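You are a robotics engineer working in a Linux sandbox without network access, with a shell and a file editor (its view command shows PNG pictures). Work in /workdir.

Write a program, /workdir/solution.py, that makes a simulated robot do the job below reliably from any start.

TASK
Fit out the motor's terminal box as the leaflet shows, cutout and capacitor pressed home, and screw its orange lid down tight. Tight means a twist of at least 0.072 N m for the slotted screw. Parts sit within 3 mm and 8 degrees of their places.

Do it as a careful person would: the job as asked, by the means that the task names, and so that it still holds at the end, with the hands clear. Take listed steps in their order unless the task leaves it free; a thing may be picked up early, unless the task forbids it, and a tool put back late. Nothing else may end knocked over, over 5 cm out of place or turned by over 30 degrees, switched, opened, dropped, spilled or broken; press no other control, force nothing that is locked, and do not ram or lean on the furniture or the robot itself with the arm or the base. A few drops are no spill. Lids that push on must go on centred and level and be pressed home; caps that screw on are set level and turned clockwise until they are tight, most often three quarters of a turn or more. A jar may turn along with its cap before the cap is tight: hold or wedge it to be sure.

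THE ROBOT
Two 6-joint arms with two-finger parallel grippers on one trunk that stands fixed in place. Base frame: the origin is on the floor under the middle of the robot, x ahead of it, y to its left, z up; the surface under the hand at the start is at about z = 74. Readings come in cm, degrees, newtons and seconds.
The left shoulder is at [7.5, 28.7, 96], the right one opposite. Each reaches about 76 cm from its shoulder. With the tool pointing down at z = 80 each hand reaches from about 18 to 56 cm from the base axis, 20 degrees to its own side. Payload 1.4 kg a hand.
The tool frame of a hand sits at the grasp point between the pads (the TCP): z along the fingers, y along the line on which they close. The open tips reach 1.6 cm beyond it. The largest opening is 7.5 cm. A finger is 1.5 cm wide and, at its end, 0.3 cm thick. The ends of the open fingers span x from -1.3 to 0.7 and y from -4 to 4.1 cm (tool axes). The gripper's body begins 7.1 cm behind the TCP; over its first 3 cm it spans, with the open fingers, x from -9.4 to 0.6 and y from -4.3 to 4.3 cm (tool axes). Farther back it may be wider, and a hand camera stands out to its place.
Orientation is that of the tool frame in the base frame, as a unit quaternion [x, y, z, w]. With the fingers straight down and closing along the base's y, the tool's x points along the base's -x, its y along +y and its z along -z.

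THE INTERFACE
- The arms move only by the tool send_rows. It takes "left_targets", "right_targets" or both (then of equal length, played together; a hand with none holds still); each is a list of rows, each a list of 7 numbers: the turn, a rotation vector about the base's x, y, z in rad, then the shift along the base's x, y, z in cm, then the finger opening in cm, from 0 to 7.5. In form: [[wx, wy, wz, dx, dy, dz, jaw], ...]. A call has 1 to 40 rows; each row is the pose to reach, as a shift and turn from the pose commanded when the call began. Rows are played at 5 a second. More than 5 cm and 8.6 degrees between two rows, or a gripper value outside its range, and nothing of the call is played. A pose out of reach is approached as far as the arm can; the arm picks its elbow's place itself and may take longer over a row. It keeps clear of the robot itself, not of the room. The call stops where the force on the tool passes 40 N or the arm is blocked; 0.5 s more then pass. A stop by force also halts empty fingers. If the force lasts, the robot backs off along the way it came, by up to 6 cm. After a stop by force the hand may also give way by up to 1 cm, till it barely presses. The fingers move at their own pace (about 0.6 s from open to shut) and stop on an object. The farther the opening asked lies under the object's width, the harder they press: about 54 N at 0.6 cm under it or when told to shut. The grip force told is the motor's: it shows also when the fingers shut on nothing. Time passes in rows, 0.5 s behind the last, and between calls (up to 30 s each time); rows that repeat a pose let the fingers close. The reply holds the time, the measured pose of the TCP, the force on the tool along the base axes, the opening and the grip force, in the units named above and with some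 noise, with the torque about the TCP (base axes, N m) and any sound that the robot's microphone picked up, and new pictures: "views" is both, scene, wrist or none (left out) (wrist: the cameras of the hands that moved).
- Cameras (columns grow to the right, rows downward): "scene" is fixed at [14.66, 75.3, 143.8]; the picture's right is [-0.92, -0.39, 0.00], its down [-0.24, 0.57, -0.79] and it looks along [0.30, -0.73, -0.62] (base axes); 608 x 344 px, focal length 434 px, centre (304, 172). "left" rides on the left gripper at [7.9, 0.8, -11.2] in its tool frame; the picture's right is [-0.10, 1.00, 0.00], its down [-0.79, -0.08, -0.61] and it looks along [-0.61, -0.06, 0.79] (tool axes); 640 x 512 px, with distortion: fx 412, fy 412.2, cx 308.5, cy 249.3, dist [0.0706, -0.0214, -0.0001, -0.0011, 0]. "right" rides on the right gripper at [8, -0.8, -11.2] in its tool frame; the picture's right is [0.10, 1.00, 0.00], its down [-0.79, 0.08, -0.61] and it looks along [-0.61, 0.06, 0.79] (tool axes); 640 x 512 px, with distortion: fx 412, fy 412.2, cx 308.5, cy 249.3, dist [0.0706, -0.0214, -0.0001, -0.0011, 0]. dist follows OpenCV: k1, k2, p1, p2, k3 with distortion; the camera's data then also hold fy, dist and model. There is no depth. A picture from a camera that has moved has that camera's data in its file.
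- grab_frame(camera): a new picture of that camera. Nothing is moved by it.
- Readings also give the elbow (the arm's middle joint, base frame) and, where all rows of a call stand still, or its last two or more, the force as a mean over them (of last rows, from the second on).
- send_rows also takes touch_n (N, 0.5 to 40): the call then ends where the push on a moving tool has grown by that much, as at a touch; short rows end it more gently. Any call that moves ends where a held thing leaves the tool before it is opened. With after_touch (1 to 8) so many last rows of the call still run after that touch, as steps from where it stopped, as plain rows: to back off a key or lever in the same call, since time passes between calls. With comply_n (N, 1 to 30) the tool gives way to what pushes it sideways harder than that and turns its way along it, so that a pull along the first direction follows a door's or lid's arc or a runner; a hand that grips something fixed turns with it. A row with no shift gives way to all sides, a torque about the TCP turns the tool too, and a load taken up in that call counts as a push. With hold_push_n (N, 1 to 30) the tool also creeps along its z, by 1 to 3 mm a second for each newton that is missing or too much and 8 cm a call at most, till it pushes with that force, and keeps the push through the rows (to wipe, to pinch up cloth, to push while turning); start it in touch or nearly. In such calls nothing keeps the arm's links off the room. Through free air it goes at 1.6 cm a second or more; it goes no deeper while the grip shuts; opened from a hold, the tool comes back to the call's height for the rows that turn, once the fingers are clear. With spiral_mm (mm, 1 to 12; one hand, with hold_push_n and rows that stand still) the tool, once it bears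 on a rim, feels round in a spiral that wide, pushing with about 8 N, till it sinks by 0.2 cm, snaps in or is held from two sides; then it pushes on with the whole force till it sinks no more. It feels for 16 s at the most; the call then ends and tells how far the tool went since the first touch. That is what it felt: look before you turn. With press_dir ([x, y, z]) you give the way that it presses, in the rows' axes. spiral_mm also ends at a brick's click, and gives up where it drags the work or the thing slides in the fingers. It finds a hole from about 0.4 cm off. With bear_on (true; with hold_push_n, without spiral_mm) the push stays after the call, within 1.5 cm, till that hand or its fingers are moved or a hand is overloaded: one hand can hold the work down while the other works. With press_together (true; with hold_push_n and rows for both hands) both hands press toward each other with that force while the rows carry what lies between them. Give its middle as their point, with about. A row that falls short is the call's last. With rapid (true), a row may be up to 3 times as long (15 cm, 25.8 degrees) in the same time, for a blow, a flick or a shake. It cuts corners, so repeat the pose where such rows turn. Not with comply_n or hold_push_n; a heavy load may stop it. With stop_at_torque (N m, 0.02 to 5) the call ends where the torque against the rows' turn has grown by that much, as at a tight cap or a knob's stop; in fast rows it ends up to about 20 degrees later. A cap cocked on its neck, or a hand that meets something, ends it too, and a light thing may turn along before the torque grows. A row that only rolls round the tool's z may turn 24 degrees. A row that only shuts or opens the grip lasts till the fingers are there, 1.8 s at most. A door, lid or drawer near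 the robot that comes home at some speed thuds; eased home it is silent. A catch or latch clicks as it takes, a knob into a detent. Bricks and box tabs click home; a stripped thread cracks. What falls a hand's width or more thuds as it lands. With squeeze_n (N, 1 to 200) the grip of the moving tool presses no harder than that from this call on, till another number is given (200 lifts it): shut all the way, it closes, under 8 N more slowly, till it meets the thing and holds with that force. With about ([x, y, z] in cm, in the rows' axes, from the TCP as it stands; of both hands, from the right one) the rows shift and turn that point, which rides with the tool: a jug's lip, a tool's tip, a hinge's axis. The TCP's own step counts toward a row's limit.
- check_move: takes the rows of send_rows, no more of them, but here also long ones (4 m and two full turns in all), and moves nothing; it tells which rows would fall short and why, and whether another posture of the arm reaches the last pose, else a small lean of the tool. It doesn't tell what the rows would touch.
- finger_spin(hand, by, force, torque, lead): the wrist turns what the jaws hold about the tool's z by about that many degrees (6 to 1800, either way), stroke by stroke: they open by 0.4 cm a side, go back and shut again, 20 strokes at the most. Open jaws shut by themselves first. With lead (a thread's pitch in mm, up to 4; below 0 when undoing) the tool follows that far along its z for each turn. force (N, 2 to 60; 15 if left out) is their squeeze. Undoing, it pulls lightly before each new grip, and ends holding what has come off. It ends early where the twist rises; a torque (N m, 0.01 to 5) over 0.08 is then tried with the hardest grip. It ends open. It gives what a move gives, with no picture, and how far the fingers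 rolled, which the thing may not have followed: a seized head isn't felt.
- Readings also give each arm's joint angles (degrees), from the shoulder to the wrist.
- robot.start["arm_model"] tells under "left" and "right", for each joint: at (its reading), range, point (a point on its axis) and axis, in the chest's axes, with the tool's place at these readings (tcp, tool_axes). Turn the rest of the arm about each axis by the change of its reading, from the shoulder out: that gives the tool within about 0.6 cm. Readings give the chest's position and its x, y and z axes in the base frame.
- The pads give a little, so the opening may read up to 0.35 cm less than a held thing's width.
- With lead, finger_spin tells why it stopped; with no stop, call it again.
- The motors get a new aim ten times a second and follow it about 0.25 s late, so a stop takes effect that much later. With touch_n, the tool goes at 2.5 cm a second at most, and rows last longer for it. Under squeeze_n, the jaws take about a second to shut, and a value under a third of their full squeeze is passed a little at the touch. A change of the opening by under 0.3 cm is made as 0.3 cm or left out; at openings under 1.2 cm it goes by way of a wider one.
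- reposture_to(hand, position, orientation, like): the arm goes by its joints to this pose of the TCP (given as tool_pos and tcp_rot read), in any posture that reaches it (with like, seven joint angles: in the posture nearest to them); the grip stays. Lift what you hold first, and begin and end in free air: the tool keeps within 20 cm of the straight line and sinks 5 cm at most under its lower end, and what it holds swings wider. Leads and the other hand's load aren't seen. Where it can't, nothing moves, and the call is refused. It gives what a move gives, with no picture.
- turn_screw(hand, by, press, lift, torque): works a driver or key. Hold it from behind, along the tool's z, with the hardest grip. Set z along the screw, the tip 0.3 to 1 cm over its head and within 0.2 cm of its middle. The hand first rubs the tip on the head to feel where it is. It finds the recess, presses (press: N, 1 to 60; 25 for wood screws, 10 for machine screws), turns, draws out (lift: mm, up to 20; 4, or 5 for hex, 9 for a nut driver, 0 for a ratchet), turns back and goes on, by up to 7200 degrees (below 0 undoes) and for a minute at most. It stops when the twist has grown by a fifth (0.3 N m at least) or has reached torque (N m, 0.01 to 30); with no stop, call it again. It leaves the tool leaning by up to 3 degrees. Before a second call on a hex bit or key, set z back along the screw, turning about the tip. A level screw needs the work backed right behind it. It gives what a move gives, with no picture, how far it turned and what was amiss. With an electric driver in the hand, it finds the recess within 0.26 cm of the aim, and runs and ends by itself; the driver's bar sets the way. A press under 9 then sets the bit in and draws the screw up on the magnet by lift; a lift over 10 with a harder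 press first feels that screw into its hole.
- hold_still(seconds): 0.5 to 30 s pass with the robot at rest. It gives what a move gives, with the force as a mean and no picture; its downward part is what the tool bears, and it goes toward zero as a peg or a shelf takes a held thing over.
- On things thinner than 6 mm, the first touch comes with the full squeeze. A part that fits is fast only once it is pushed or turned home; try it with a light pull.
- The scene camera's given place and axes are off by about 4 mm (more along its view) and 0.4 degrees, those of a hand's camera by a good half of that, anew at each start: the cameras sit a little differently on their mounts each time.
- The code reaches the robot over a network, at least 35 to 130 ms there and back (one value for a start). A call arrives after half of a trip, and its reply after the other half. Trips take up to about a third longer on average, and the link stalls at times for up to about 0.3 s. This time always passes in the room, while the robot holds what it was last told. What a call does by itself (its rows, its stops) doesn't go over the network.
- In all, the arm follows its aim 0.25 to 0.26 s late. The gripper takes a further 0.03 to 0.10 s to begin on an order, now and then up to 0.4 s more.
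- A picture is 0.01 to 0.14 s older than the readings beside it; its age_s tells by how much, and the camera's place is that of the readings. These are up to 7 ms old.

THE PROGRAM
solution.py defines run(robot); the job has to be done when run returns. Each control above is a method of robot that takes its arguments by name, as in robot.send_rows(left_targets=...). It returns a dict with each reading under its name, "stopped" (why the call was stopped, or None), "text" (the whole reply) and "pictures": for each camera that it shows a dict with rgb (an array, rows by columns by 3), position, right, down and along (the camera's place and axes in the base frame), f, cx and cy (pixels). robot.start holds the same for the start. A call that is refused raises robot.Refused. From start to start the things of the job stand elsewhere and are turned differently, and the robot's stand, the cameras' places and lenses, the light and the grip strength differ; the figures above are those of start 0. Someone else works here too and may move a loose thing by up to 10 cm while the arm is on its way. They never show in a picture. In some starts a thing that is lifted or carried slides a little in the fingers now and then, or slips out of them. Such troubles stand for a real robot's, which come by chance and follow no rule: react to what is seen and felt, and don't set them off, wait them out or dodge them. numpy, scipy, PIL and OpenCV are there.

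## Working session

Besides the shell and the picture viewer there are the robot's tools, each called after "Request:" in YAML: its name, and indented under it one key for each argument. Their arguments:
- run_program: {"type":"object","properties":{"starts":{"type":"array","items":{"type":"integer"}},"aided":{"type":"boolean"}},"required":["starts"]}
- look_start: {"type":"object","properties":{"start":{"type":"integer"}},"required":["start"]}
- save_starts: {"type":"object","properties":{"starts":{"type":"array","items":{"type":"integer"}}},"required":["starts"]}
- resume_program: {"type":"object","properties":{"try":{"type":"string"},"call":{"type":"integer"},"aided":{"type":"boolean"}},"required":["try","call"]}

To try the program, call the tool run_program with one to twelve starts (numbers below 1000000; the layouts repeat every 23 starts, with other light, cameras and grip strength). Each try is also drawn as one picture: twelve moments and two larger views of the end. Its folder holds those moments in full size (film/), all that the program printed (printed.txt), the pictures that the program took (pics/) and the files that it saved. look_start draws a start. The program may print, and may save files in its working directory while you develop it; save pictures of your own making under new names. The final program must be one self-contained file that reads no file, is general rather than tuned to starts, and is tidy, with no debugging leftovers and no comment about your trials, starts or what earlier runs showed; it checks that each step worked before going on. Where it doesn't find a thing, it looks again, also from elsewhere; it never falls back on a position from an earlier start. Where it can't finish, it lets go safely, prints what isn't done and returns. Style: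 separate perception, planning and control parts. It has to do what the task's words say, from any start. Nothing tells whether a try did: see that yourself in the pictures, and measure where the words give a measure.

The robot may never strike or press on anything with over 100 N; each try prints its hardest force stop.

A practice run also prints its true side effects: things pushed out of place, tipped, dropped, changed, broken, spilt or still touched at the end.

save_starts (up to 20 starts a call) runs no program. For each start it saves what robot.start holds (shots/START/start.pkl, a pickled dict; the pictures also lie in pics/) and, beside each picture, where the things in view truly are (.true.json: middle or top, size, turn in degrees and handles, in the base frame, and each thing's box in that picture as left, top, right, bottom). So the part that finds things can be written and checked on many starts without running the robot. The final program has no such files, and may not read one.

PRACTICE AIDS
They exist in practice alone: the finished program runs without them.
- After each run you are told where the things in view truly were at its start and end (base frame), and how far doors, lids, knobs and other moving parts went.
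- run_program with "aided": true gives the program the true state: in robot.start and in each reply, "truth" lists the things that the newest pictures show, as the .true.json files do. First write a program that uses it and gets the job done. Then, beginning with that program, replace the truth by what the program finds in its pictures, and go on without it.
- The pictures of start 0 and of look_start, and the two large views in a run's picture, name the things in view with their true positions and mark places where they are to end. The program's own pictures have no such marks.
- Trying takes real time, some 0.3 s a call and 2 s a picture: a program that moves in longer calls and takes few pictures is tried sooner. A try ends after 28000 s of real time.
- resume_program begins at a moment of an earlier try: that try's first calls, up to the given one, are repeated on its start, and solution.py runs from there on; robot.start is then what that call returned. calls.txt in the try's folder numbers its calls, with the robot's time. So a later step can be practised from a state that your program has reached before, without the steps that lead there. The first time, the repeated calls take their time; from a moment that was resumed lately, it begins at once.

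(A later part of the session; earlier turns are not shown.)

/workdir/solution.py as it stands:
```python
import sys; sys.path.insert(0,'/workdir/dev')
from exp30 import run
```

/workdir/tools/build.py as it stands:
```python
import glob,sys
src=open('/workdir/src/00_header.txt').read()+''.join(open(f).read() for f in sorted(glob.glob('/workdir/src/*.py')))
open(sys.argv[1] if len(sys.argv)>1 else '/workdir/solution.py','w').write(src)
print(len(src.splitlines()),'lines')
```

```bash
cd /workdir && ls && wc -l src/*.py && python tools/build.py && python -c "import solution; print('ok')" && cat tools/mode.sh
```

```text
dev
pics
runs
shots
solution.py
src
start0
tmp
tools
   192 src/10_geometry.py
   198 src/20_shapes.py
   103 src/25_parts.py
   228 src/30_vision.py
   122 src/35_finding.py
   421 src/37_bench.py
   612 src/40_planning.py
   184 src/50_control.py
   255 src/60_job.py
   506 src/70_fitting.py
   198 src/80_steps.py
  3019 total
3027 lines
ok
#!/bin/bash
printf "import sys; sys.path.insert(0,'/workdir/dev')\nfrom $1 import run\n" > /workdir/solution.py
```

```bash
cd /workdir && cat src/50_control.py
```

```text
# ======================================================================================
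# Control of one arm. Poses and postures are true ones: the readings corrected by the calibration.
# ======================================================================================

PLAY, STRAIGHTEST_ELBOW, MOST_GIVE = np.radians([1.1, 28.0, 10.0])
HARDEST_PRESS = 30


class Trouble(Exception):
    """A step went wrong in a way that looking again and starting over may mend."""


class Stopped(Trouble):
    """The robot ended a call early."""


class Missing(Trouble):
    """A part was not found, or something else is wrong that starting over will not mend."""


class Hand:
    def __init__(self, robot, name):
        self.robot, self.name = robot, name
        self.told, self.arm, self.mount, self.wood = Arm(name), Arm(name), CAMERA_MOUNT[name], None
        self.snapped, self.anchored = False, True
        self.take(robot.start)
        self.command, self.lead = self.read.copy(), np.zeros(6)
        self.jaw = float(np.clip(self.opening, 0, FULL_OPENING))

    def take(self, reply):
        """Fuses the rounded joint angles and the rounded tool pose of a reply."""
        name, side = self.name, 1 if self.name == "left" else -1
        angles = np.radians(reply[name + "_joint angles"])[[0, 1, 3, 4, 5, 6]]
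        joints = (angles - (0, 0, 0, 0, np.pi / 2, 0)) * (-side, 1, 1, 1, side, side)
        tool = frame(Rotation.from_quat(reply[name + "_tcp_rot"]).as_matrix(), reply[name + "_tool_pos"])
        model = self.told.forward(joints)
        miss = np.r_[log_rot(tool[:3, :3] @ model[:3, :3].T), tool[:3, 3] - model[:3, 3], np.zeros(6)]
        scale = np.r_[[1e-3] * 3, [7e-3] * 3, [6e-4] * 6]
        rows = np.vstack([self.told.jacobian(joints), np.eye(6)]) / scale[:, None]
        self.read = joints + np.linalg.lstsq(rows, miss / scale, rcond=None)[0]
        self.opening, self.force = reply[name + "_opening"], np.array(reply[name + "_force"])
        self.reply = reply

    @property
    def posture(self):
        return self.read + self.arm.error(self.read)

    @property
    def pose(self):
        return self.arm.forward(self.posture)

    def play(self, commands, jaws, **options):
        """Plays one row for each command (joint angles as they are read)."""
        origin, tools = self.told.forward(self.command), self.told.forward(np.array(commands))
        rows = np.c_[log_rot(tools[:, :3, :3] @ origin[:3, :3].T), tools[:, :3, 3] - origin[:3, 3], jaws]
        try:
            self.take(self.robot.send_rows(**{self.name + "_targets": rows.tolist()}, **options))
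        except self.robot.Refused as refusal:
            raise Stopped(f"a move was refused ({refusal})") from refusal
        self.command, self.jaw = commands[-1], jaws[-1]
        self.snapped |= "snap" in self.reply["text"] or "click" in self.reply["text"]
        if self.reply["stopped"] or "out of reach" in self.reply["text"]:
            reason = self.reply["stopped"] or f"a pose was out of the {self.name} arm's reach"
            self.anchor()
            raise Stopped(reason)

    def anchor(self):
        """Commands the pose that is read. Rows count from the commanded pose, which a stop leaves unknown."""
        self.command, self.lead, self.anchored = self.read.copy(), np.zeros(6), False
        tool = self.told.forward(self.command)
        pose = {"position": tool[:3, 3].tolist(), "orientation": Rotation.from_matrix(tool[:3, :3]).as_quat().tolist()}
        with contextlib.suppress(self.robot.Refused):
            self.take(self.robot.reposture_to(hand=self.name, like=list(self.reply[self.name + "_joint angles"]), **pose))
            self.anchored = not self.reply["stopped"]

    def send(self, commands, pace=1.0, **options):
        """Goes through commands, split into rows of a length that the robot takes. The elbow is kept bent, as a
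        stretched arm neither keeps its course nor reads forces well."""
        rows, last = [], self.command
        for command in commands:
            command = command + max(STRAIGHTEST_ELBOW - command[2], 0) * np.array([0, -0.5, 1, -0.5, 0, 0])
            probe = self.told.forward(last + (command - last) * np.linspace(0, 1, 9)[:, None])
            length = np.linalg.norm(np.diff(probe[:, :3, 3], axis=0), axis=1).max() * 8 / 3.5
            turn = max(angle_between(probe[:-1], probe[1:]).max() * 8 / 8.0, np.degrees(np.abs(command - last).max()) / 9.0)
            count = int(max(length, turn) / pace) + 1
            rows += [last + (command - last) * k / count for k in range(1, count + 1)]
            last = command
        for first in range(0, len(rows), 20):
            self.play(rows[first : first + 20], [self.jaw] * len(rows[first : first + 20]), **options)

    def rest(self, rows=2):
        self.send([self.command] * rows)

    def follow(self, postures, pace=1.0, **options):
        self.send([q - self.arm.error(q - self.arm.offsets) + self.lead for q in postures], pace, **options)

    def reach(self, pose, pace=0.5, **options):
        """Goes straight to a pose."""
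        here = self.pose
        turn, way = log_rot(pose[:3, :3] @ here[:3, :3].T), pose[:3, 3] - here[:3, 3]
        count = int(max(np.linalg.norm(way) / 3.0, np.degrees(np.linalg.norm(turn)) / 6.0) / pace) + 1
        shares = np.arange(1, count + 1) / count
        poses = np.array([frame(exp_rot(s * turn) @ here[:3, :3], here[:3, 3] + s * way) for s in shares])
        self.follow(self.arm.solve(poses), **options)

    def settle(self, pose, tolerance=(0.08, 0.08, 0.2), tries=4, point=(0, 0, TIP_Z)):
        """Goes to a pose in free air and corrects the command till the arm has come to rest close to it."""
        goal = self.arm.solve(pose)
        for _ in range(tries):
            self.reach(pose)
            miss = (apply(pose, [point]) - apply(self.pose, [point]))[0]
            if np.all(np.abs(miss) < tolerance) and angle_between(pose, self.pose) < 1.0:
                return True
            self.lead = np.clip(self.lead + 0.7 * (goal - self.posture), -0.08, 0.08)
        return False

    def dip(self, pose, high, low):
        """Rises to one height over a pose and comes straight down to another. Every joint comes in from the same
        side each time, so that friction and play shift the landing by the same amount."""
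        line = self.arm.solve(np.array([shift(z=z) @ pose for z in np.linspace(high, low, int((high - low) / 0.25) + 2)]))
        way = (line[0] - line[-1]) / (high - low)
        aside = np.where(way > 0, 1, -1) * np.maximum(PLAY - 0.7 * np.abs(way), 0) * (1, 0.3, 0, 0, 1, 1)
        self.lead = np.zeros(6)
        self.follow([line[0], line[0] + aside, line[0] + aside, line[0] + 0.3 * aside, line[0], *line, line[-1]])

    def land(self, pose, high, low, tries=6):
        """Dips over a pose till the readings say that the tool is right above it; returns the pose commanded."""
        command = pose
        for count in range(tries):
            self.dip(command, high, low)
            miss = twist(inverse(self.pose) @ shift(z=low) @ pose)
            if np.linalg.norm(miss * (6, 6, 6, 1, 1, 0.4)) < 0.05 + 0.015 * count:
                break
            command = command @ from_twist(miss / (1 + 0.3 * count))
        return command

    def bear(self, pose, point, newtons, rows=2):
        """Pushes straight down at a point: each joint is commanded on by as much as it gives under that load.
        Returns False if it has to push less hard, as the robot would take the arm for blocked."""
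        posture = self.arm.solve(pose)
        give = self.arm.give(posture, point, newtons)
        excess = max(np.abs(give).max() / MOST_GIVE, 1.0)
        self.follow([posture + give / excess] * rows, 0.5)
        return excess == 1.0

    def press(self, pose, point):
        """Pushes down harder and harder till something snaps: as far as it can by the joints' give, and from there
        on by letting the robot creep."""
        bearing, self.snapped = True, False
        for newtons in (*range(4, HARDEST_PRESS, 3), *[HARDEST_PRESS] * 5):
            if self.snapped:
                break
            if bearing:
                bearing = self.bear(pose, point, newtons) and newtons < 24
            else:
                self.play([self.command] * 8, [self.jaw] * 8, hold_push_n=newtons, press_dir=[0, 0, -1])
                self.anchored = False
        if not self.anchored:
            self.anchor()

    def ease(self):
        """Takes back whatever the arm presses with."""
        self.lead = np.zeros(6)
        self.follow([self.posture], 0.5)

    def set_jaw(self, opening, squeeze=200):
        self.jaw = float(np.clip(opening, 0, FULL_OPENING))
        self.send([self.command], squeeze_n=squeeze)

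    def look(self):
        view = View(self.robot.grab_frame(camera=self.name)["pictures"][self.name])
        view.read = self.told.solve(view.pose @ inverse(CAMERA_MOUNT[self.name]))
        view.hand, view.opening = self.name, self.opening
        return self.place(view)

    def place(self, view):
        """Gives one of this hand's views the camera pose that the present calibration implies."""
        view.tool = self.arm.forward(view.read + self.arm.error(view.read))
        view.pose, view.wood = view.tool @ self.mount, self.wood
        view.blind = view.paint(finger_shape(view.opening, np.vstack([FINGER, FINGER_ROOT[1:]])), view.tool, 3)
        view.blind[BODY_ROW:] = True
        return view
```

```bash
cd /workdir && cat src/60_job.py
```

```text
# ======================================================================================
# The job.
# ======================================================================================

PARKED = {"left": np.radians([50, -25, 105, 70, 0, 0]), "right": np.radians([-50, -25, 105, 70, 0, 0])}
ABOVE_ALL = TABLE_Z + 22
TIGHT_TORQUE, STROKE_PRESS = 0.12, 0.25


class Workcell:
    """The two arms and all that is known about the bench; moves the arms through free air and looks."""

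    def __init__(self, robot):
        self.robot, self.rng = robot, np.random.default_rng(0)
        self.hands = {name: Hand(robot, name) for name in HANDS}
        self.usable, self.out = list(self.hands.values()), list(self.hands.values())
        self.box, self.clutter, self.scene = None, None, None
        self.loose, self.placed, self.views, self.sightings = [], [], [], {}
        self.load, self.lost, self.impostors, self.lid_slip, self.astray = None, [], [], 0.0, False

    def space(self, hand, without=None, planned=True):
        """The room for a hand, with the other arm parked or, if not planned ahead, where it is."""
        other = next(h for h in self.hands.values() if h is not hand)
        things = arm_obstacles(other.arm, PARKED[other.name] if planned else other.posture, FULL_OPENING)
        if self.box is not None:
            things += motor_obstacles(self.box, self.clutter.slack / 2 if self.clutter else 0)
        if self.clutter is None:
            return Space(hand.arm, things, ABOVE_ALL)
        things += [o for part, seat in self.placed for o in part_obstacles(part, self.box @ seat)]
        things += [o for thing in self.loose if thing is not without for o in part_obstacles(thing.part, thing.pose)]
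        return Space(hand.arm, things + [self.clutter])

    def drive(self, hand, posture, jaw=None):
        """Moves straight away from what is near, sets the jaws, and goes on to come straight down to a posture."""
        if not hand.anchored:
            hand.anchor()
        jaw, space = hand.jaw if jaw is None else jaw, self.space(hand, planned=False)
        carried = [carried_balls(self.load.part, self.load.grip)] if self.load and self.load.hand is hand else []
        now, then = (np.vstack([hand_balls(hand.name, opening), *carried]) for opening in (hand.opening, max(jaw, 0) or hand.opening))
        both = np.vstack([now, then])
        out, back = way_out(space, hand.posture, now, both), way_out(space, posture, then, then)
        path = plan_path(space, out[-1], back[-1], both, self.rng)
        if path is None:
            raise Trouble(f"no free path for the {hand.name} arm")
        hand.lead = np.zeros(6)
        if len(out) > 1:
            hand.follow([*out[1:], out[-1]])
        hand.jaw = jaw
        hand.follow([*path, *back[::-1], posture, posture])

    def park(self, hand):
        if hand in self.out:
            self.drive(hand, PARKED[hand.name])
            self.out.remove(hand)

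    def travel(self, hand, posture, jaw=None):
        """Moves a hand to a posture, with the other one out of the way."""
        for other in [h for h in self.out if h is not hand]:
            self.park(other)
        self.out = [hand]
        self.drive(hand, posture, jaw)

    def visit(self, hand, postures):
        """Takes a picture from each of the postures that can be reached."""
        views = []
        for posture in tour(postures, hand.posture):
            try:
                self.travel(hand, posture, FULL_OPENING)
            except Trouble:
                continue
            views.append(hand.look())
        return views

    def view_box(self, hand, count):
        space, middle = self.space(hand), self.box[:3, 3] - Z
        for distances in ((21, 32), (30, 45)):
            postures, cost = viewpoints(space, middle, distances, self.rng, 55, keep=1500)
            if len(postures) > 10:
                break
        used = [view.read for view, fit in self.sightings.items() if fit and view.hand == hand.name]
        self.views += self.visit(hand, spread_out(postures, cost, count, used))

    def calibrate(self):
        """Fits both arms' models and the box's pose to all pictures so far."""
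        for hand in self.hands.values():
            own = [view for view in self.views if view.hand == hand.name]
            if len(own) > 2:
                hand.mount = find_mount(own[-12:])
        for view in self.views:
            if view not in self.sightings:
                fit = sight_box(self.hands[view.hand].place(view))
                self.sightings[view] = fit and Fit(inverse(view.pose) @ fit.pose, fit.information)
        seen = {view: fit for view, fit in self.sightings.items() if fit}
        if not seen:
            raise Trouble("the terminal box is not where it was seen")
        poses = np.array([view.pose @ fit.pose for view, fit in seen.items()])
        apart = np.linalg.norm(poses[:, None, :3, 3] - poses[:, :3, 3], axis=2) + angle_between(poses[:, None], poses) / 3
        middle = int(apart.sum(1).argmin())
        seen = dict(item for item, near in zip(seen.items(), apart[middle] < 12) if near)
        self.box = frame(rz(heading(poses[middle, :3, 0])), (*poses[middle, :2, 3], RIM_Z))
        rows = [(view.hand, view.read, self.hands[view.hand].mount @ fit.pose, fit) for view, fit in seen.items()]
        arms, self.box, misses = calibrate(rows, self.box)
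        for hand in self.hands.values():
            hand.arm = arms[hand.name]
            hand.wood = wood_colour([view for view in self.views if view.hand == hand.name], self.box)
        for view in self.views:
            self.hands[view.hand].place(view)
        good = [row[0] for row, miss in zip(rows, misses) if miss < 6]
        self.usable = [hand for hand in self.hands.values() if good.count(hand.name) > 1]
        return misses

    def find_box(self):
        """Looks for the box with the scene camera and, if that doesn't show it, with the hands' cameras."""
        self.scene = View(self.robot.grab_frame(camera="scene")["pictures"]["scene"])
        score, pose = max((search_box(v) for v in (self.scene, View(self.robot.start["pictures"]["scene"]))), key=first)
        for bearing in (0, -35, 35, -70, 70):
            for hand in self.hands.values():
                if score > 0.45:
                    self.box = pose
                    return
                self.views += self.visit(hand, [np.radians([bearing, -15, 85, 70, 0, 0])])
                score, pose = search_box(self.views[-1])
        raise Trouble("the terminal box was not found")

    def follow_box(self, seen):
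        """Takes over a sighting of the box that differs by more than the calibration's errors: it was pushed."""
        self.astray = False
        if abs(wrap(heading(seen[:3, 0]) - heading(self.box[:3, 0]))) > 1.5 or np.linalg.norm((seen - self.box)[:2, 3]) > 1.1:
            self.box = frame(rz(heading(seen[:3, 0])), (*seen[:2, 3], RIM_Z))

    def bench_points(self, spacing=4.0, radius=44.0):
        steps = np.arange(-radius, radius + 1, spacing)
        points = np.array([(x, y, 0) for x in steps for y in steps if np.hypot(x, y) < radius])
        points += (*self.box[:2, 3], TABLE_Z)
        reach = np.min([np.linalg.norm(points[:, :2] - base[:2], axis=1) for base in ARM_BASE.values()], 0)
        return points[(reach < 78) & (points[:, 0] > -15)]

    def lenses(self):
        return {view.hand: view for view in self.views if view.opening > FULL_OPENING - 0.5}

    def survey(self):
        for hand in self.hands.values():
            self.park(hand)
        self.find_box()
        for hand in self.hands.values():
            self.view_box(hand, 5)
        self.calibrate()
        spaces = [self.space(hand) for hand in self.usable]
        sweep = plan_sweep(spaces, self.lenses(), self.views, self.bench_points(), self.box, self.rng)
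        for hand in sorted(self.usable, key=lambda h: h not in self.out):
            self.views += self.visit(hand, sweep[hand.name])
        self.calibrate()

    def map_bench(self, wanted):
        self.clutter, self.loose = Clutter(self.box), []
        self.take_stock(self.study(self.views), wanted)

    def study(self, views):
        """Enters pictures into the map, and returns the groups of spots that they show."""
        spots = []
        for view in views:
            self.clutter.carve(view)
            spots += find_spots(view, self.box)
        self.clutter.rebuild()
        return group_spots([spot for spot in spots if self.clutter.on_top(spot.place)])

    def take_stock(self, groups, wanted):
        known = self.loose + [thing for thing in self.impostors if thing.part in wanted]
        found = assign([g for g in groups if not any(thing.shows_as(g[0]) for thing in known)], wanted, self.box)
        for thing in found:
            self.clutter.explained[thing] = self.clutter.footprint(thing.part.shape, thing.pose)
        self.clutter.rebuild()
        self.loose += found
        return found

    def look_at(self, place, distance, earlier=(), along=None, steepest=50.0, show=None):
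        """A picture of a place from a side unlike those of earlier ones. If possible it is taken along a level
        direction, either way, and shows some given points past the fingers."""

        def judge(lens, cameras):
            sights = unit(place - cameras[:, :3, 3])
            cost = sum(3 * np.exp(-8 * np.sum((sights - unit(place - view.pose[:3, 3])) ** 2, 1)) for view in earlier)
            if along is not None:
                cost -= 8 * np.minimum(np.abs(sights @ along), 0.9 * np.sin(np.radians(steepest)))
            if show is not None:
                cost += 8 * np.mean(~lens.sees(lens.lens(apply(inverse(cameras), show)), 10), 1)
            return cost

        for distances in ((distance, 1.3 * distance), (1.3 * distance, 2 * distance), (2 * distance, 2 * distance + 20)):
            options = []
            for hand in self.usable:
                own = functools.partial(judge, self.lenses()[hand.name])
                postures, cost = viewpoints(self.space(hand), place, distances, self.rng, steepest, own)
                cost += 0.01 * np.linalg.norm((postures - hand.posture) * JOINT_REACH, axis=1) + 0.4 * (hand not in self.out)
                options += [(cost[k], hand, postures[k]) for k in np.argsort(cost)[:2]]
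            for _, hand, posture in sorted(options, key=first):
                seen = self.visit(hand, [posture])
                if seen:
                    return seen[0]
        raise Trouble(f"no view of {np.round(place[:2])} can be had")

    def inspect(self, thing):
        """Looks at a loose part from close by till it is clear how it lies; returns whether it is still there."""
        part, views, spots, seen = thing.part, [], [], None
        if thing.on_box():
            return True
        for _ in range(4):
            along = thing.pose[:3, 1] if part is CAPACITOR else None
            views.append(self.look_at(thing.pose[:3, 3], max(17, 3.2 * part.radius), views, along))
            spots += [g[0] for g in self.study(views[-1:]) if thing.shows_as(g[0])]
            seen = spots and recognise(sorted(spots, key=lambda spot: -spot.clearness), part, self.box)
            if seen and seen.score > 0.6 and seen.lead > (0.1 if part is CAPACITOR else 0.03):
                break
            if not seen and len(views) > 1:
                break
        if not seen or seen.score < 0.55:
            self.impostors += [thing] if seen else []
            self.lose(thing)
            return False
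        thing.rest, thing.pose = seen.rest, seen.pose
        return True

    def lose(self, thing):
        self.loose.remove(thing)
        self.lost.append(thing.pose[:3, 3])
        self.clutter.explained.pop(thing, None)
        self.clutter.rebuild()

    def search(self, part):
        """Looks for a part around the place where something was lost, and then all over the bench."""
        views = []
        while self.lost:
            place = np.array([*self.lost.pop()[:2], TABLE_Z])
            for _ in range(3):
                with contextlib.suppress(Trouble):
                    views.append(self.look_at(place, 28, views))
                if self.take_stock(self.study(views), [part]):
                    return
        sweep = plan_sweep([self.space(h) for h in self.usable], self.lenses(), views, self.bench_points(), self.box, self.rng)
        for hand in sorted(self.usable, key=lambda h: h not in self.out):
            views += self.visit(hand, sweep[hand.name])
        self.take_stock(self.study(views), [part])

    def locate(self, part):
        """A loose part of this kind that has just been seen from close by."""
        for searches in range(5):
            self.impostors = self.impostors if searches % 4 else []
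            if searches:
                self.search(part)
            for thing in sorted((t for t in self.loose if t.part is part), key=lambda t: -t.score):
                if self.inspect(thing):
                    return thing
        raise Missing(f"no {part.name} was found")
```

```bash
cd /workdir && cat src/70_fitting.py
```

```text
class Load:
    """A part in a hand: its grip is its pose in the tool's frame."""

    def __init__(self, hand, part, grip, width):
        self.hand, self.part, self.grip, self.width = hand, part, grip, width

    def felt(self):
        return -0.36 < self.hand.opening - self.width < 0.25

    def like(self, grip):
        return angle_between(self.grip, grip) < 5 and np.linalg.norm((self.grip - grip)[:3, 3]) < 0.3

    def easiest(self, stations, space, nearer=0.0):
        """The station at which the part is best let go as it is held now, with the fingers allowed nearer to things."""
        eased = [Station(s.pose, s.spare, s.rise, s.touch - nearer, s.steepest) for s in stations]
        return easiest_stop(eased, space, self.grip, self.width)

    def check(self, view, screens=(), least=2.0):
        """Makes sure that the part is still held; returns whether it has moved by more than least pixels."""
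        fit = fit_held(view, self.part, self.grip, screens)
        if not self.felt() or fit.share < 0.45:
            raise Trouble(f"the {self.part.name} is not in the fingers as it should be")
        before = view.tool @ self.grip
        ends = np.array([self.part.low, self.part.high])
        moved = np.abs(view.project(ends, fit.pose) - view.project(ends, before)).max() > least
        if moved:
            self.grip = inverse(view.tool) @ fit.pose
        return moved


class Site:
    """The box, or the lid once it is on, as one arm's camera last saw it, with the parts that are in it."""

    def __init__(self, cell, hand):
        self.cell, self.hand, self.pose = cell, hand, cell.box
        self.shape = closed_box(cell.lid_slip) if any(part is LID for part, _ in cell.placed) else BOX
        self.parts = [(part.shape, seat) for part, seat in cell.placed if self.shape is BOX or part is SCREW]

    def screens(self):
        return [(shape, self.pose @ seat) for shape, seat in self.parts + [(self.shape, np.eye(4))]]

    def sight(self, held=()):
        """Takes a picture and fits the site's pose to it; held lists shapes and their grips."""
        return self.fit_to(self.hand.look(), held)

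    def fit_to(self, view, held=(), wide=False):
        screens = self.screens()[:-1] + [(shape, view.tool @ grip) for shape, grip in held]
        level = frame(rz(heading(self.pose[:3, 0])), self.pose[:3, 3])
        known, tilt = (self.pose, 0.7) if self.shape is BOX else (level, 0.25)
        self.fit = track_box(view, self.shape, known, belief((tilt, tilt, 0.7), 0.5), screens, wide)
        if self.fit.share < 0.45 or self.fit.count < 25:
            self.cell.astray = True
            raise Trouble("the box does not look as expected")
        self.pose = self.fit.pose
        if self.fit.share > 0.8 and self.fit.count > 90:
            self.cell.follow_box(self.pose)
        return view


class Approach:
    """A held part on its way to a seat. Offsets are those of its lowest point, in the site's axes."""

    flicker, spread = 2.0, 1.0

    def __init__(self, load, site, station, space, rng):
        self.load, self.hand, self.site, self.station, self.space, self.rng = load, load.hand, site, station, space, rng
        self.seating, self.doubt, self.first_grip = SEATINGS[load.part], None, load.grip
        self.seat = shift(z=-self.seating.release) @ inverse(site.pose) @ station.pose

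    def tool(self, offset):
        return self.site.pose @ shift(*offset) @ self.seat @ inverse(self.load.grip)

    def offset(self):
        foot = [self.load.part.low * Z]
        return (apply(inverse(self.site.pose) @ self.hand.pose @ self.load.grip, foot) - apply(self.seat, foot))[0]

    def sight(self):
        view = self.site.sight([(self.load.part.shape, self.load.grip)])
        if self.load.check(view, self.site.screens(), self.flicker if self.doubt else 2.0) or self.doubt is None:
            sight = unit((view.tool @ self.load.grip - view.pose)[:3, 3]) @ self.site.pose[:3, :3]
            self.doubt = Doubt(sight, self.spread, self.rng)
            if not (self.load.like(self.first_grip) or self.load.easiest([self.station], self.space, 0.3)):
                raise Trouble(f"the {self.load.part.name} has slid too far in the fingers")

    def first_aim(self):
        return np.zeros(3)

    def is_inside(self, aim):
        return (self.offset() - aim)[2] < self.seating.inside

    def work_in(self, command, height):
        """Pushes straight down on a part that is only part of the way in, and rocks it a little."""
        if height < self.seating.inside:
            return
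        for newtons in (3, 6):
            here = self.offset()
            for sway in (0.25 * X, -0.25 * X, 0.25 * Y, -0.25 * Y, 0 * Z):
                self.hand.bear(self.tool(here + sway - 0.3 * Z), (self.site.pose @ self.seat)[:3, 3], newtons, 1)
            if self.offset()[2] < self.seating.inside - 0.25:
                break
        self.sight()

    def find_way_in(self, tries=30):
        """Touches down lightly till the part sinks past the height at which a miss is stopped, correcting the
        command each time by a share of the miss that the camera saw. Returns the command for the seat."""
        seating, entry, doubt = self.seating, max(self.seating.ledges), None
        self.hand.reach(self.tool((0, 0, entry + 0.7)), 0.3)
        self.sight()
        for count in range(tries):
            if doubt is not self.doubt:
                aim = self.first_aim()
                doubt, command, since = self.doubt, self.tool(aim), count
            command[2, 3] = self.tool(aim)[2, 3]
            self.hand.dip(command, *((entry + 0.7, seating.trial) if count > since else (entry + 1, entry + 0.5)))
            self.sight()
            if (self.offset() - aim)[2] < entry - 0.2 and np.linalg.norm(self.offset()[:2]) < 0.5:
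                self.work_in(command, (self.offset() - aim)[2])
            last, miss, inside = aim, self.offset() - aim, self.is_inside(aim)
            aside = np.linalg.norm(miss[:2])
            if inside and aside < 0.5 and abs(miss[1]) < seating.slack * (1 + count / 10):
                return command
            if not inside and count > since and doubt is self.doubt:
                self.doubt.stopped_at(self.offset(), seating.ledges)
                aim, miss = self.doubt.aim(self.rng), miss * min(1.0, 0.5 / aside)
            command[:3, 3] += self.site.pose[:3, :3] @ (aim - last - max(0.4, 1 / (1 + 0.4 * (count - since))) * miss)
        raise Trouble(f"the {self.load.part.name} does not go in")

    def lower(self, command):
        """Lowers the part that has found its way in, and pushes on it."""
        if self.seating.push:
            heights = np.arange(self.seating.trial, -0.1, -0.3)
            self.hand.follow([self.hand.arm.solve(shift(z=z) @ command) for z in (*heights, -0.1)])
        for newtons in np.arange(3, self.seating.push + 1, 3):
            if not self.hand.snapped:
                self.hand.bear(shift(z=-0.1) @ command, (self.site.pose @ self.seat)[:3, 3], newtons)
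        self.hand.ease()

    def go_in(self):
        self.sight()
        self.lower(self.find_way_in())


class HeldTooDeep(Trouble):
    """A screw does not stand out far enough from the fingertips."""


class Threading(Approach):
    """A screw on its way through the lid into the box. The pictures don't tell its height well, so that is felt,
    and it is let go only when it stands in the thread."""

    flicker, spread, groundings = 4.0, 1.7, 0

    def first_aim(self):
        """Touches the lid beside the hole."""
        beside = 0.4 * np.sign(self.seat[:3, 3]) * (1, 1, 0)
        command = self.tool(beside)
        self.hand.dip(command, SHANK_LENGTH + 1, SHANK_LENGTH + 0.5)
        self.sight()
        command[:2, 3] -= self.site.pose[:2, :2] @ (self.offset() - beside)[:2]
        self.hand.dip(command, SHANK_LENGTH + 0.7, self.seating.trial - 0.1)
        self.sight()
        self.doubt.stopped_at(self.offset(), self.seating.ledges)
        return self.doubt.aim(self.rng)

    def is_inside(self, aim):
        """Whether the screw is surely past the box's rim, or likely so with the fingertips down on the lid."""
        chance = self.doubt.chance_below(self.offset()[2], min(self.seating.ledges) - 0.08)
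        grounded = lowest_point(inverse(self.site.pose) @ self.hand.pose, self.hand.opening) < LID_PLATE + 0.1
        self.groundings += grounded and chance <= 0.4
        if self.groundings > 2:
            raise HeldTooDeep("the fingertips meet the lid before the screw is in")
        return chance > (0.4 if grounded else 0.9)

    def work_in(self, command, height):
        self.hand.follow([self.hand.arm.solve(shift(z=z) @ command) for z in (0.4, 0.2, 0.0, 0.0)])
        self.sight()


class Covering(Approach):
    """The lid on its way onto the box. It hides the box, which is therefore sighted from beside it."""

    def lookouts(self):
        """Offsets at which the box is in sight: on both sides of it where the arm can get there."""
        offsets = np.array([(x, 0, self.seating.above) for x in (-5.5, 5.5, -4, 4)])
        tools = np.array([self.tool(offset) for offset in offsets])
        cost = sum(self.space.work_cost(shift(z=z) @ tools, self.load.width) for z in (0, 1))
        if not np.isfinite(cost).any():
            raise Trouble("the box cannot be seen past the lid")
        return offsets[np.isfinite(cost)][:2]

    def aim_from(self, lookouts):
        poses = []
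        for offset in lookouts:
            self.hand.reach(self.tool(offset + Z))
            self.hand.dip(self.tool(offset), 1, 0)
            self.sight()
            poses.append(self.site.pose)
        self.site.pose = poses[0] @ from_twist(twist(inverse(poses[0]) @ poses[-1]) / 2)
        self.hand.reach(self.tool(self.seating.above * Z))

    def hover(self):
        """The command that brings the lid right over the box, as it lies in the fingers after that."""
        for _ in range(4):
            command = self.hand.land(self.tool(0 * Z), 1.7, 0.9)
            if not self.load.check(self.hand.look()):
                return command
        raise Trouble("the lid keeps sliding in the fingers")

    def set_on(self, command):
        """Lowers the lid till its lips are between the walls, and a little to one side if they land on these.
        Returns whether that worked."""
        asides, aim = itertools.cycle((0.1, -0.1, 0.2, -0.2, 0.0)), 0.0
        for count in range(11):
            self.hand.dip(command, 1.5, self.seating.trial)
            x, y, z = self.offset()
            inside = z < self.seating.inside + 0.006 * count
            if inside and abs(y) < self.seating.slack * (1 + count / 3):
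                return True
            if not inside and count % 2 and self.load.check(self.hand.look(), least=4.0):
                break
            aim, gain = x if inside else next(asides) if abs(x - aim) < 0.06 else aim, max(0.7 - 0.1 * count, 0.4)
            command = shift(*self.site.pose[:3, :3] @ (0.7 * (aim - x), -gain * y, 0)) @ command
        self.hand.reach(shift(z=self.seating.above) @ self.hand.pose, 0.3)
        return False

    def go_in(self):
        for _ in range(3):
            self.load.check(self.hand.look())
            self.aim_from(self.lookouts())
            if self.set_on(self.hover()):
                return
        raise Trouble("the lid does not go onto the box")


class Driver:
    """Turns one screw home with the fingertips, stroke by stroke."""

    def __init__(self, site, tools):
        self.site, self.hand, self.tools = site, site.hand, tools
        self.commands, self.sure, self.press = None, 0, STROKE_PRESS

    def miss(self):
        """How far the fingertips are from where a stroke begins."""
        return (apply(self.hand.pose, [TIP_Z * Z]) - apply(self.site.pose @ self.tools[0], [TIP_Z * Z]))[0]

    def take_hold(self):
        """Comes down around the head and shuts the fingers on it; the camera checks the first landings."""
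        hand = self.hand
        for count in range(8):
            hand.dip(self.commands[0], STROKE_LIFT, -self.press)
            if self.sure < 2 or np.linalg.norm(self.miss()[:2]) > 0.15:
                self.site.sight()
                miss = self.miss()
                self.commands[:, :2, 3] -= (0.8 if count == self.sure == 0 else 0.5) * miss[:2]
                self.commands[:, 2, 3] = (self.site.pose @ self.tools)[:, 2, 3]
                self.sure = self.sure + 1 if np.linalg.norm(miss[:2]) < 0.12 else 0
                if np.linalg.norm(miss[:2]) > 0.2:
                    continue
                if miss[2] > 0.25 and self.press < 0.6:
                    self.press += 0.1
            hand.set_jaw(0)
            if 0.6 < hand.opening < 1.1:
                return
            self.sure = 0
            self.let_go(0)
        raise Trouble("a screw's head cannot be gripped")

    def let_go(self, step):
        """Opens the fingers at a step of the stroke. Shut ones rise first, lest they wedge between head and hood."""
        if self.hand.opening < 0.6:
            self.hand.follow([self.hand.arm.solve(shift(z=STROKE_LIFT) @ self.commands[step])] * 3)
        self.hand.set_jaw(STROKE_OPENING)

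    def stroke(self):
        """One turn and the way back; returns the degrees turned and whether the twist ended the turn."""
        hand, tight = self.hand, False
        self.take_hold()
        postures = hand.arm.solve(shift(z=-self.press) @ self.commands)
        try:
            hand.follow([*postures[1:], postures[-1]], stop_at_torque=TIGHT_TORQUE)
        except Stopped as stop:
            tight, self.sure = "torque" in str(stop), min(self.sure, 1)
        reached = int(np.argmin(np.linalg.norm(postures - hand.posture, axis=1)))
        turned, held = 5.0 * reached, hand.opening > 0.6
        self.let_go(reached)
        hand.follow(hand.arm.solve(shift(z=STROKE_LIFT) @ self.commands[[reached, *range(reached, -1, -1)]]))
        return turned * held, tight and held and turned < 45

    def tighten(self, degrees):
        """Strokes till the twist has stopped two of them in a row; False if these degrees don't lead to that."""
        self.site.sight()
        self.commands, stops = self.site.pose @ self.tools, 0
        while degrees > 0 and stops < 2:
            turned, tight = self.stroke()
            degrees, stops = degrees - max(turned, 30), stops + 1 if tight else 0
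        return stops == 2


class Fitter(Workcell):
    """Takes the parts from the bench and puts them into their places."""

    def __init__(self, robot):
        super().__init__(robot)
        self.aimed, self.depths, self.manner = None, collections.defaultdict(float), None

    def grip_deeper(self, by):
        """Changes how far the fingertips go past a screw's head when they come as they did last time."""
        self.depths[self.manner] = np.clip(self.depths[self.manner] + by, -0.3, 0.3)

    def touch_down(self, hand, thing, move):
        """Sets the open fingertips on the bench, which tells how far away that is, and then around a thing: the
        nearer to their lowest corner, the less they have to keep clear of the place that it goes to."""
        lean = (thing.pose @ move.tool)[2, 0]
        self.manner = hand.name, lean > 0
        grasp = move.tool @ shift(x=lean * (0.25 * (lean > 0) + 0.42 * (not move.final) + 2 * self.depths[self.manner]))
        command = thing.pose @ grasp
        for count in range(7):
            hand.dip(command, 1.5, -0.5 if count else -0.7)
            thing.pose = pose = find_at_fingertips(hand.look(), thing)
            miss = (pose @ grasp - hand.pose)[:2, 3]
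            if np.hypot(*miss @ rz(heading(hand.pose[:3, 1]))[:2, :2] * (0.45, 1)) < 0.1 + 0.025 * count:
                return
            command = frame((pose @ grasp)[:3, :3], (*(command[:2, 3] + miss / (1 + 0.3 * count)), (pose @ grasp)[2, 3]))
        raise Trouble(f"the fingers do not get around the {thing.part.name}")

    def pick(self, thing, move):
        hand, part = self.hands[move.hand], thing.part
        self.travel(hand, hand.arm.solve(shift(z=BENCH_RISE) @ thing.pose @ move.tool), move.opening)
        pose = find_again(hand.look(), thing)
        if pose is None:
            if thing.on_box():
                self.lose(thing)
            raise Trouble(f"the {part.name} is no longer where it was")
        thing.pose = pose
        if part is SCREW:
            self.touch_down(hand, thing, move)
        else:
            hand.settle(shift(z=0.8) @ pose @ move.tool, (0.1, 0.1, 0.3), 3)
            hand.reach(pose @ move.tool, 0.3)
        self.load = self.pinch_askew(hand, thing, move) if move.askew else self.grip_squarely(hand, thing, move)
        by_an_edge = part is SCREW and hand.opening < 0.735 and self.depths[self.manner] < 0.2
        if by_an_edge or not self.load.felt():
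            if part is SCREW:
                self.grip_deeper(0.12)
            self.let_go(BENCH_RISE, BENCH_SPARE)
            raise Trouble(f"the fingers did not close on the {part.name} as they should")
        self.loose.remove(thing)
        hand.reach(shift(z=BENCH_RISE) @ hand.pose)
        hand.rest()
        if not move.askew:
            self.load.check(hand.look(), least=0.0)

    def grip_squarely(self, hand, thing, move):
        grip = move.grip.copy()
        grip[[0, 2], 3] = (inverse(hand.pose) @ thing.pose)[[0, 2], 3]
        hand.set_jaw(0)
        return Load(hand, thing.part, grip, move.width)

    def pinch_askew(self, hand, thing, move):
        """Shuts the jaws while the tool sinks, so that the lower finger stays down."""
        posture = hand.arm.solve(shift(z=-move.sink - 0.3 * (thing.part is not LID)) @ hand.pose)
        hand.jaw = (move.opening + move.width) / 2
        hand.send([hand.command + posture - hand.posture], 0.2)
        hand.set_jaw(0)
        return Load(hand, thing.part, move.grip, max(hand.opening, 0.7))

    def let_go(self, rise, spare):
        hand, width = self.load.hand, max(self.load.width, self.load.hand.opening)
        hand.set_jaw(width + spare)
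        self.load = None
        hand.reach(shift(z=rise) @ hand.pose, 0.3)
        hand.rest()

    def free_stop(self):
        """The station on the bench at which the held part is set down most easily."""
        load, space = self.load, self.space(self.load.hand)
        stops = bench_stops(load.part, range(len(load.part.rests)), space, self.clutter, self.box)
        tight = [Station(stop.pose, 0.5, stop.rise, -0.3) for stop in stops]
        for options in (stops, tight, [any_way_up(stop, load.part, load.grip, load.width) for stop in stops]):
            stop = load.easiest(options, space)
            if stop:
                return stop
        raise Missing(f"there is no room to set the {load.part.name} down")

    def put_down(self, station=None):
        """Sets the held part down on the bench: at this station if the part lies well in the fingers for that."""
        load, hand = self.load, self.load.hand
        for _ in range(3):
            station, grip = station or self.free_stop(), load.grip
            self.travel(hand, hand.arm.solve(shift(z=station.rise) @ station.pose @ inverse(grip)))
            with contextlib.suppress(Trouble):
                load.check(hand.look())
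            if not load.felt():
                raise Trouble(f"the {load.part.name} has slipped out of the fingers")
            if load.like(grip) or load.easiest([station], self.space(hand), 0.4):
                break
            station = None
        else:
            raise Trouble(f"the {load.part.name} keeps sliding in the fingers")
        hand.reach(shift(z=-0.7) @ station.pose @ inverse(load.grip), 0.15)
        hand.ease()
        rest = int(np.argmax([rest[2, :3] @ station.pose[2, :3] for rest in load.part.rests]))
        self.loose.append(Thing(load.part, rest, hand.pose @ load.grip))
        self.aimed = None
        self.let_go(station.rise, station.spare)

    def insert(self, station):
        """Sets the held part into its seat and lets go. The site and the seat that it aims at are kept."""
        hand, kind = self.load.hand, {LID: Covering, SCREW: Threading}.get(self.load.part, Approach)
        approach = kind(self.load, Site(self, hand), station, self.space(hand), self.rng)
        self.travel(hand, hand.arm.solve(approach.tool(approach.seating.above * Z)))
        hand.snapped, self.aimed = False, (approach.site, approach.seat)
        try:
            approach.go_in()
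        except HeldTooDeep:
            self.grip_deeper(-0.15)
            raise
        self.let_go(station.rise, station.spare)

    def poise(self, place, newtons, opening, yaws):
        """Brings the fingertips over a place in the box's frame. Returns the hand, the tool's pose with them at
        the place, and where that is."""
        plan = plan_press([self.space(hand) for hand in self.usable], self.box @ shift(*place), newtons, opening, yaws)
        if plan is None:
            raise Missing("the fingertips cannot get to it")
        hand, tool = self.hands[plan[0]], inverse(self.box) @ plan[1]
        site = Site(self, hand)
        self.travel(hand, hand.arm.solve(shift(z=3) @ self.box @ tool), opening)
        site.sight()
        hand.settle(shift(z=0.9) @ site.pose @ tool, (0.08, 0.08, 0.2), 3)
        return hand, site.pose @ tool, apply(site.pose, [place])[0]

    def centre_capacitor(self, seat):
        """Slides the capacitor along its clips by shutting the fingers lightly on its two ends."""
        hand, tool, _ = self.poise(seat[:3, 3] + 0.7 * Z, 0, FULL_OPENING, (0, 180))
        hand.settle(tool, (0.15, 0.06, 0.15), 3)
        hand.set_jaw(2 * CAPACITOR.high[1] - 0.2, 5)
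        hand.set_jaw(FULL_OPENING)
        hand.reach(shift(z=3) @ tool, 0.3)

    def press_home(self, part, seat):
        """Presses on a part's top with the fingertips, harder and harder till it is heard to snap."""
        opening, sunk = (1.4, 0.25) if part is CAPACITOR else (0.0, 0.0)
        yaws = [yaw for yaw in range(0, 360, 10) if not opening or abs(wrap(yaw - 90, 180)) <= 30]
        hand, tool, top = self.poise(seat[:3, 3] + (part.high - sunk) * Z, HARDEST_PRESS, opening, yaws)
        hand.reach(shift(z=-0.25) @ tool, 0.15)
        with contextlib.suppress(Stopped):
            hand.press(shift(z=-0.25) @ tool, top)
        hand.follow([hand.arm.solve(tool)], 0.5)
        hand.reach(shift(z=3) @ tool, 0.3)
        return hand.snapped

    def goals(self, part, seats):
        """The stations at which a part is let go over these seats."""
        seating, (spare, touch) = SEATINGS[part], {LID: (1.2, 0.1), SCREW: (0.7, 0.0)}.get(part, (0.5, 0.1))
        rise, steepest = seating.above - seating.release, 45 if part is SCREW else 90
        return [Station(self.box @ shift(z=seating.release) @ seat, spare, rise, touch, steepest) for seat in seats]

    def plan(self, thing, goals):
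        """The first move that brings a loose part towards one of the goals, or None."""
        part, spaces = thing.part, [self.space(hand, thing) for hand in self.usable]
        stops = functools.partial(bench_stops, part, part.detours[thing.rest], spaces[0], self.clutter, self.box)
        moves = plan_moves(part, on_bench(part, thing.pose), goals, stops, spaces)
        return moves[0] if moves else plan_fetch(thing, stops(), spaces, self.rng)

    def next_move(self, thing, goals):
        """Plans a move. Where there is none, more looks clear the map, and then its margins are cut."""
        views = []
        for self.clutter.slack in (0.0, 0.0, 0.7, 1.5):
            move = self.plan(thing, goals)
            if move:
                return move
            views.append(self.look_at(thing.pose[:3, 3], 25, views))
            self.study(views[-1:])
        raise Missing(f"the {thing.part.name} lies where it cannot be gripped")

    def target(self, move, goals):
        """The station that a move can end at, given how the part truly lies in the fingers; or None."""
        if self.load.like(move.grip):
            return move.target
        stations, nearer = (goals, 0.12) if move.final else ([move.target], 0.4)
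        return self.load.easiest(stations, self.space(self.load.hand), nearer)

    def recover(self):
        """After trouble: lifts the hand clear and, if it still holds a part, sets that down on the bench."""
        for hand in self.out:
            with contextlib.suppress(Stopped):
                if not self.load and hand.jaw < hand.opening - 0.3:
                    hand.set_jaw(hand.opening + 0.8)
                if hand.opening < hand.jaw - 0.5 and hand.opening < 1.5:
                    hand.set_jaw(0)
                hand.lead = np.zeros(6)
                hand.reach(shift(z=np.clip(RIM_Z + 5 - hand.pose[2, 3], 0, 3)) @ hand.pose, 0.3)
                hand.rest()
        if self.load and self.load.hand.opening > 0.25:
            self.put_down()
        elif self.load:
            self.lost.append(self.load.hand.pose[:3, 3])
            self.load = None
        views = []
        while self.astray and len(views) < 3:
            views.append(self.look_at(self.box[:3, 3], 26, views, steepest=35))
            with contextlib.suppress(Trouble):
                Site(self, self.hands[views[-1].hand]).fit_to(views[-1], wide=True)
```

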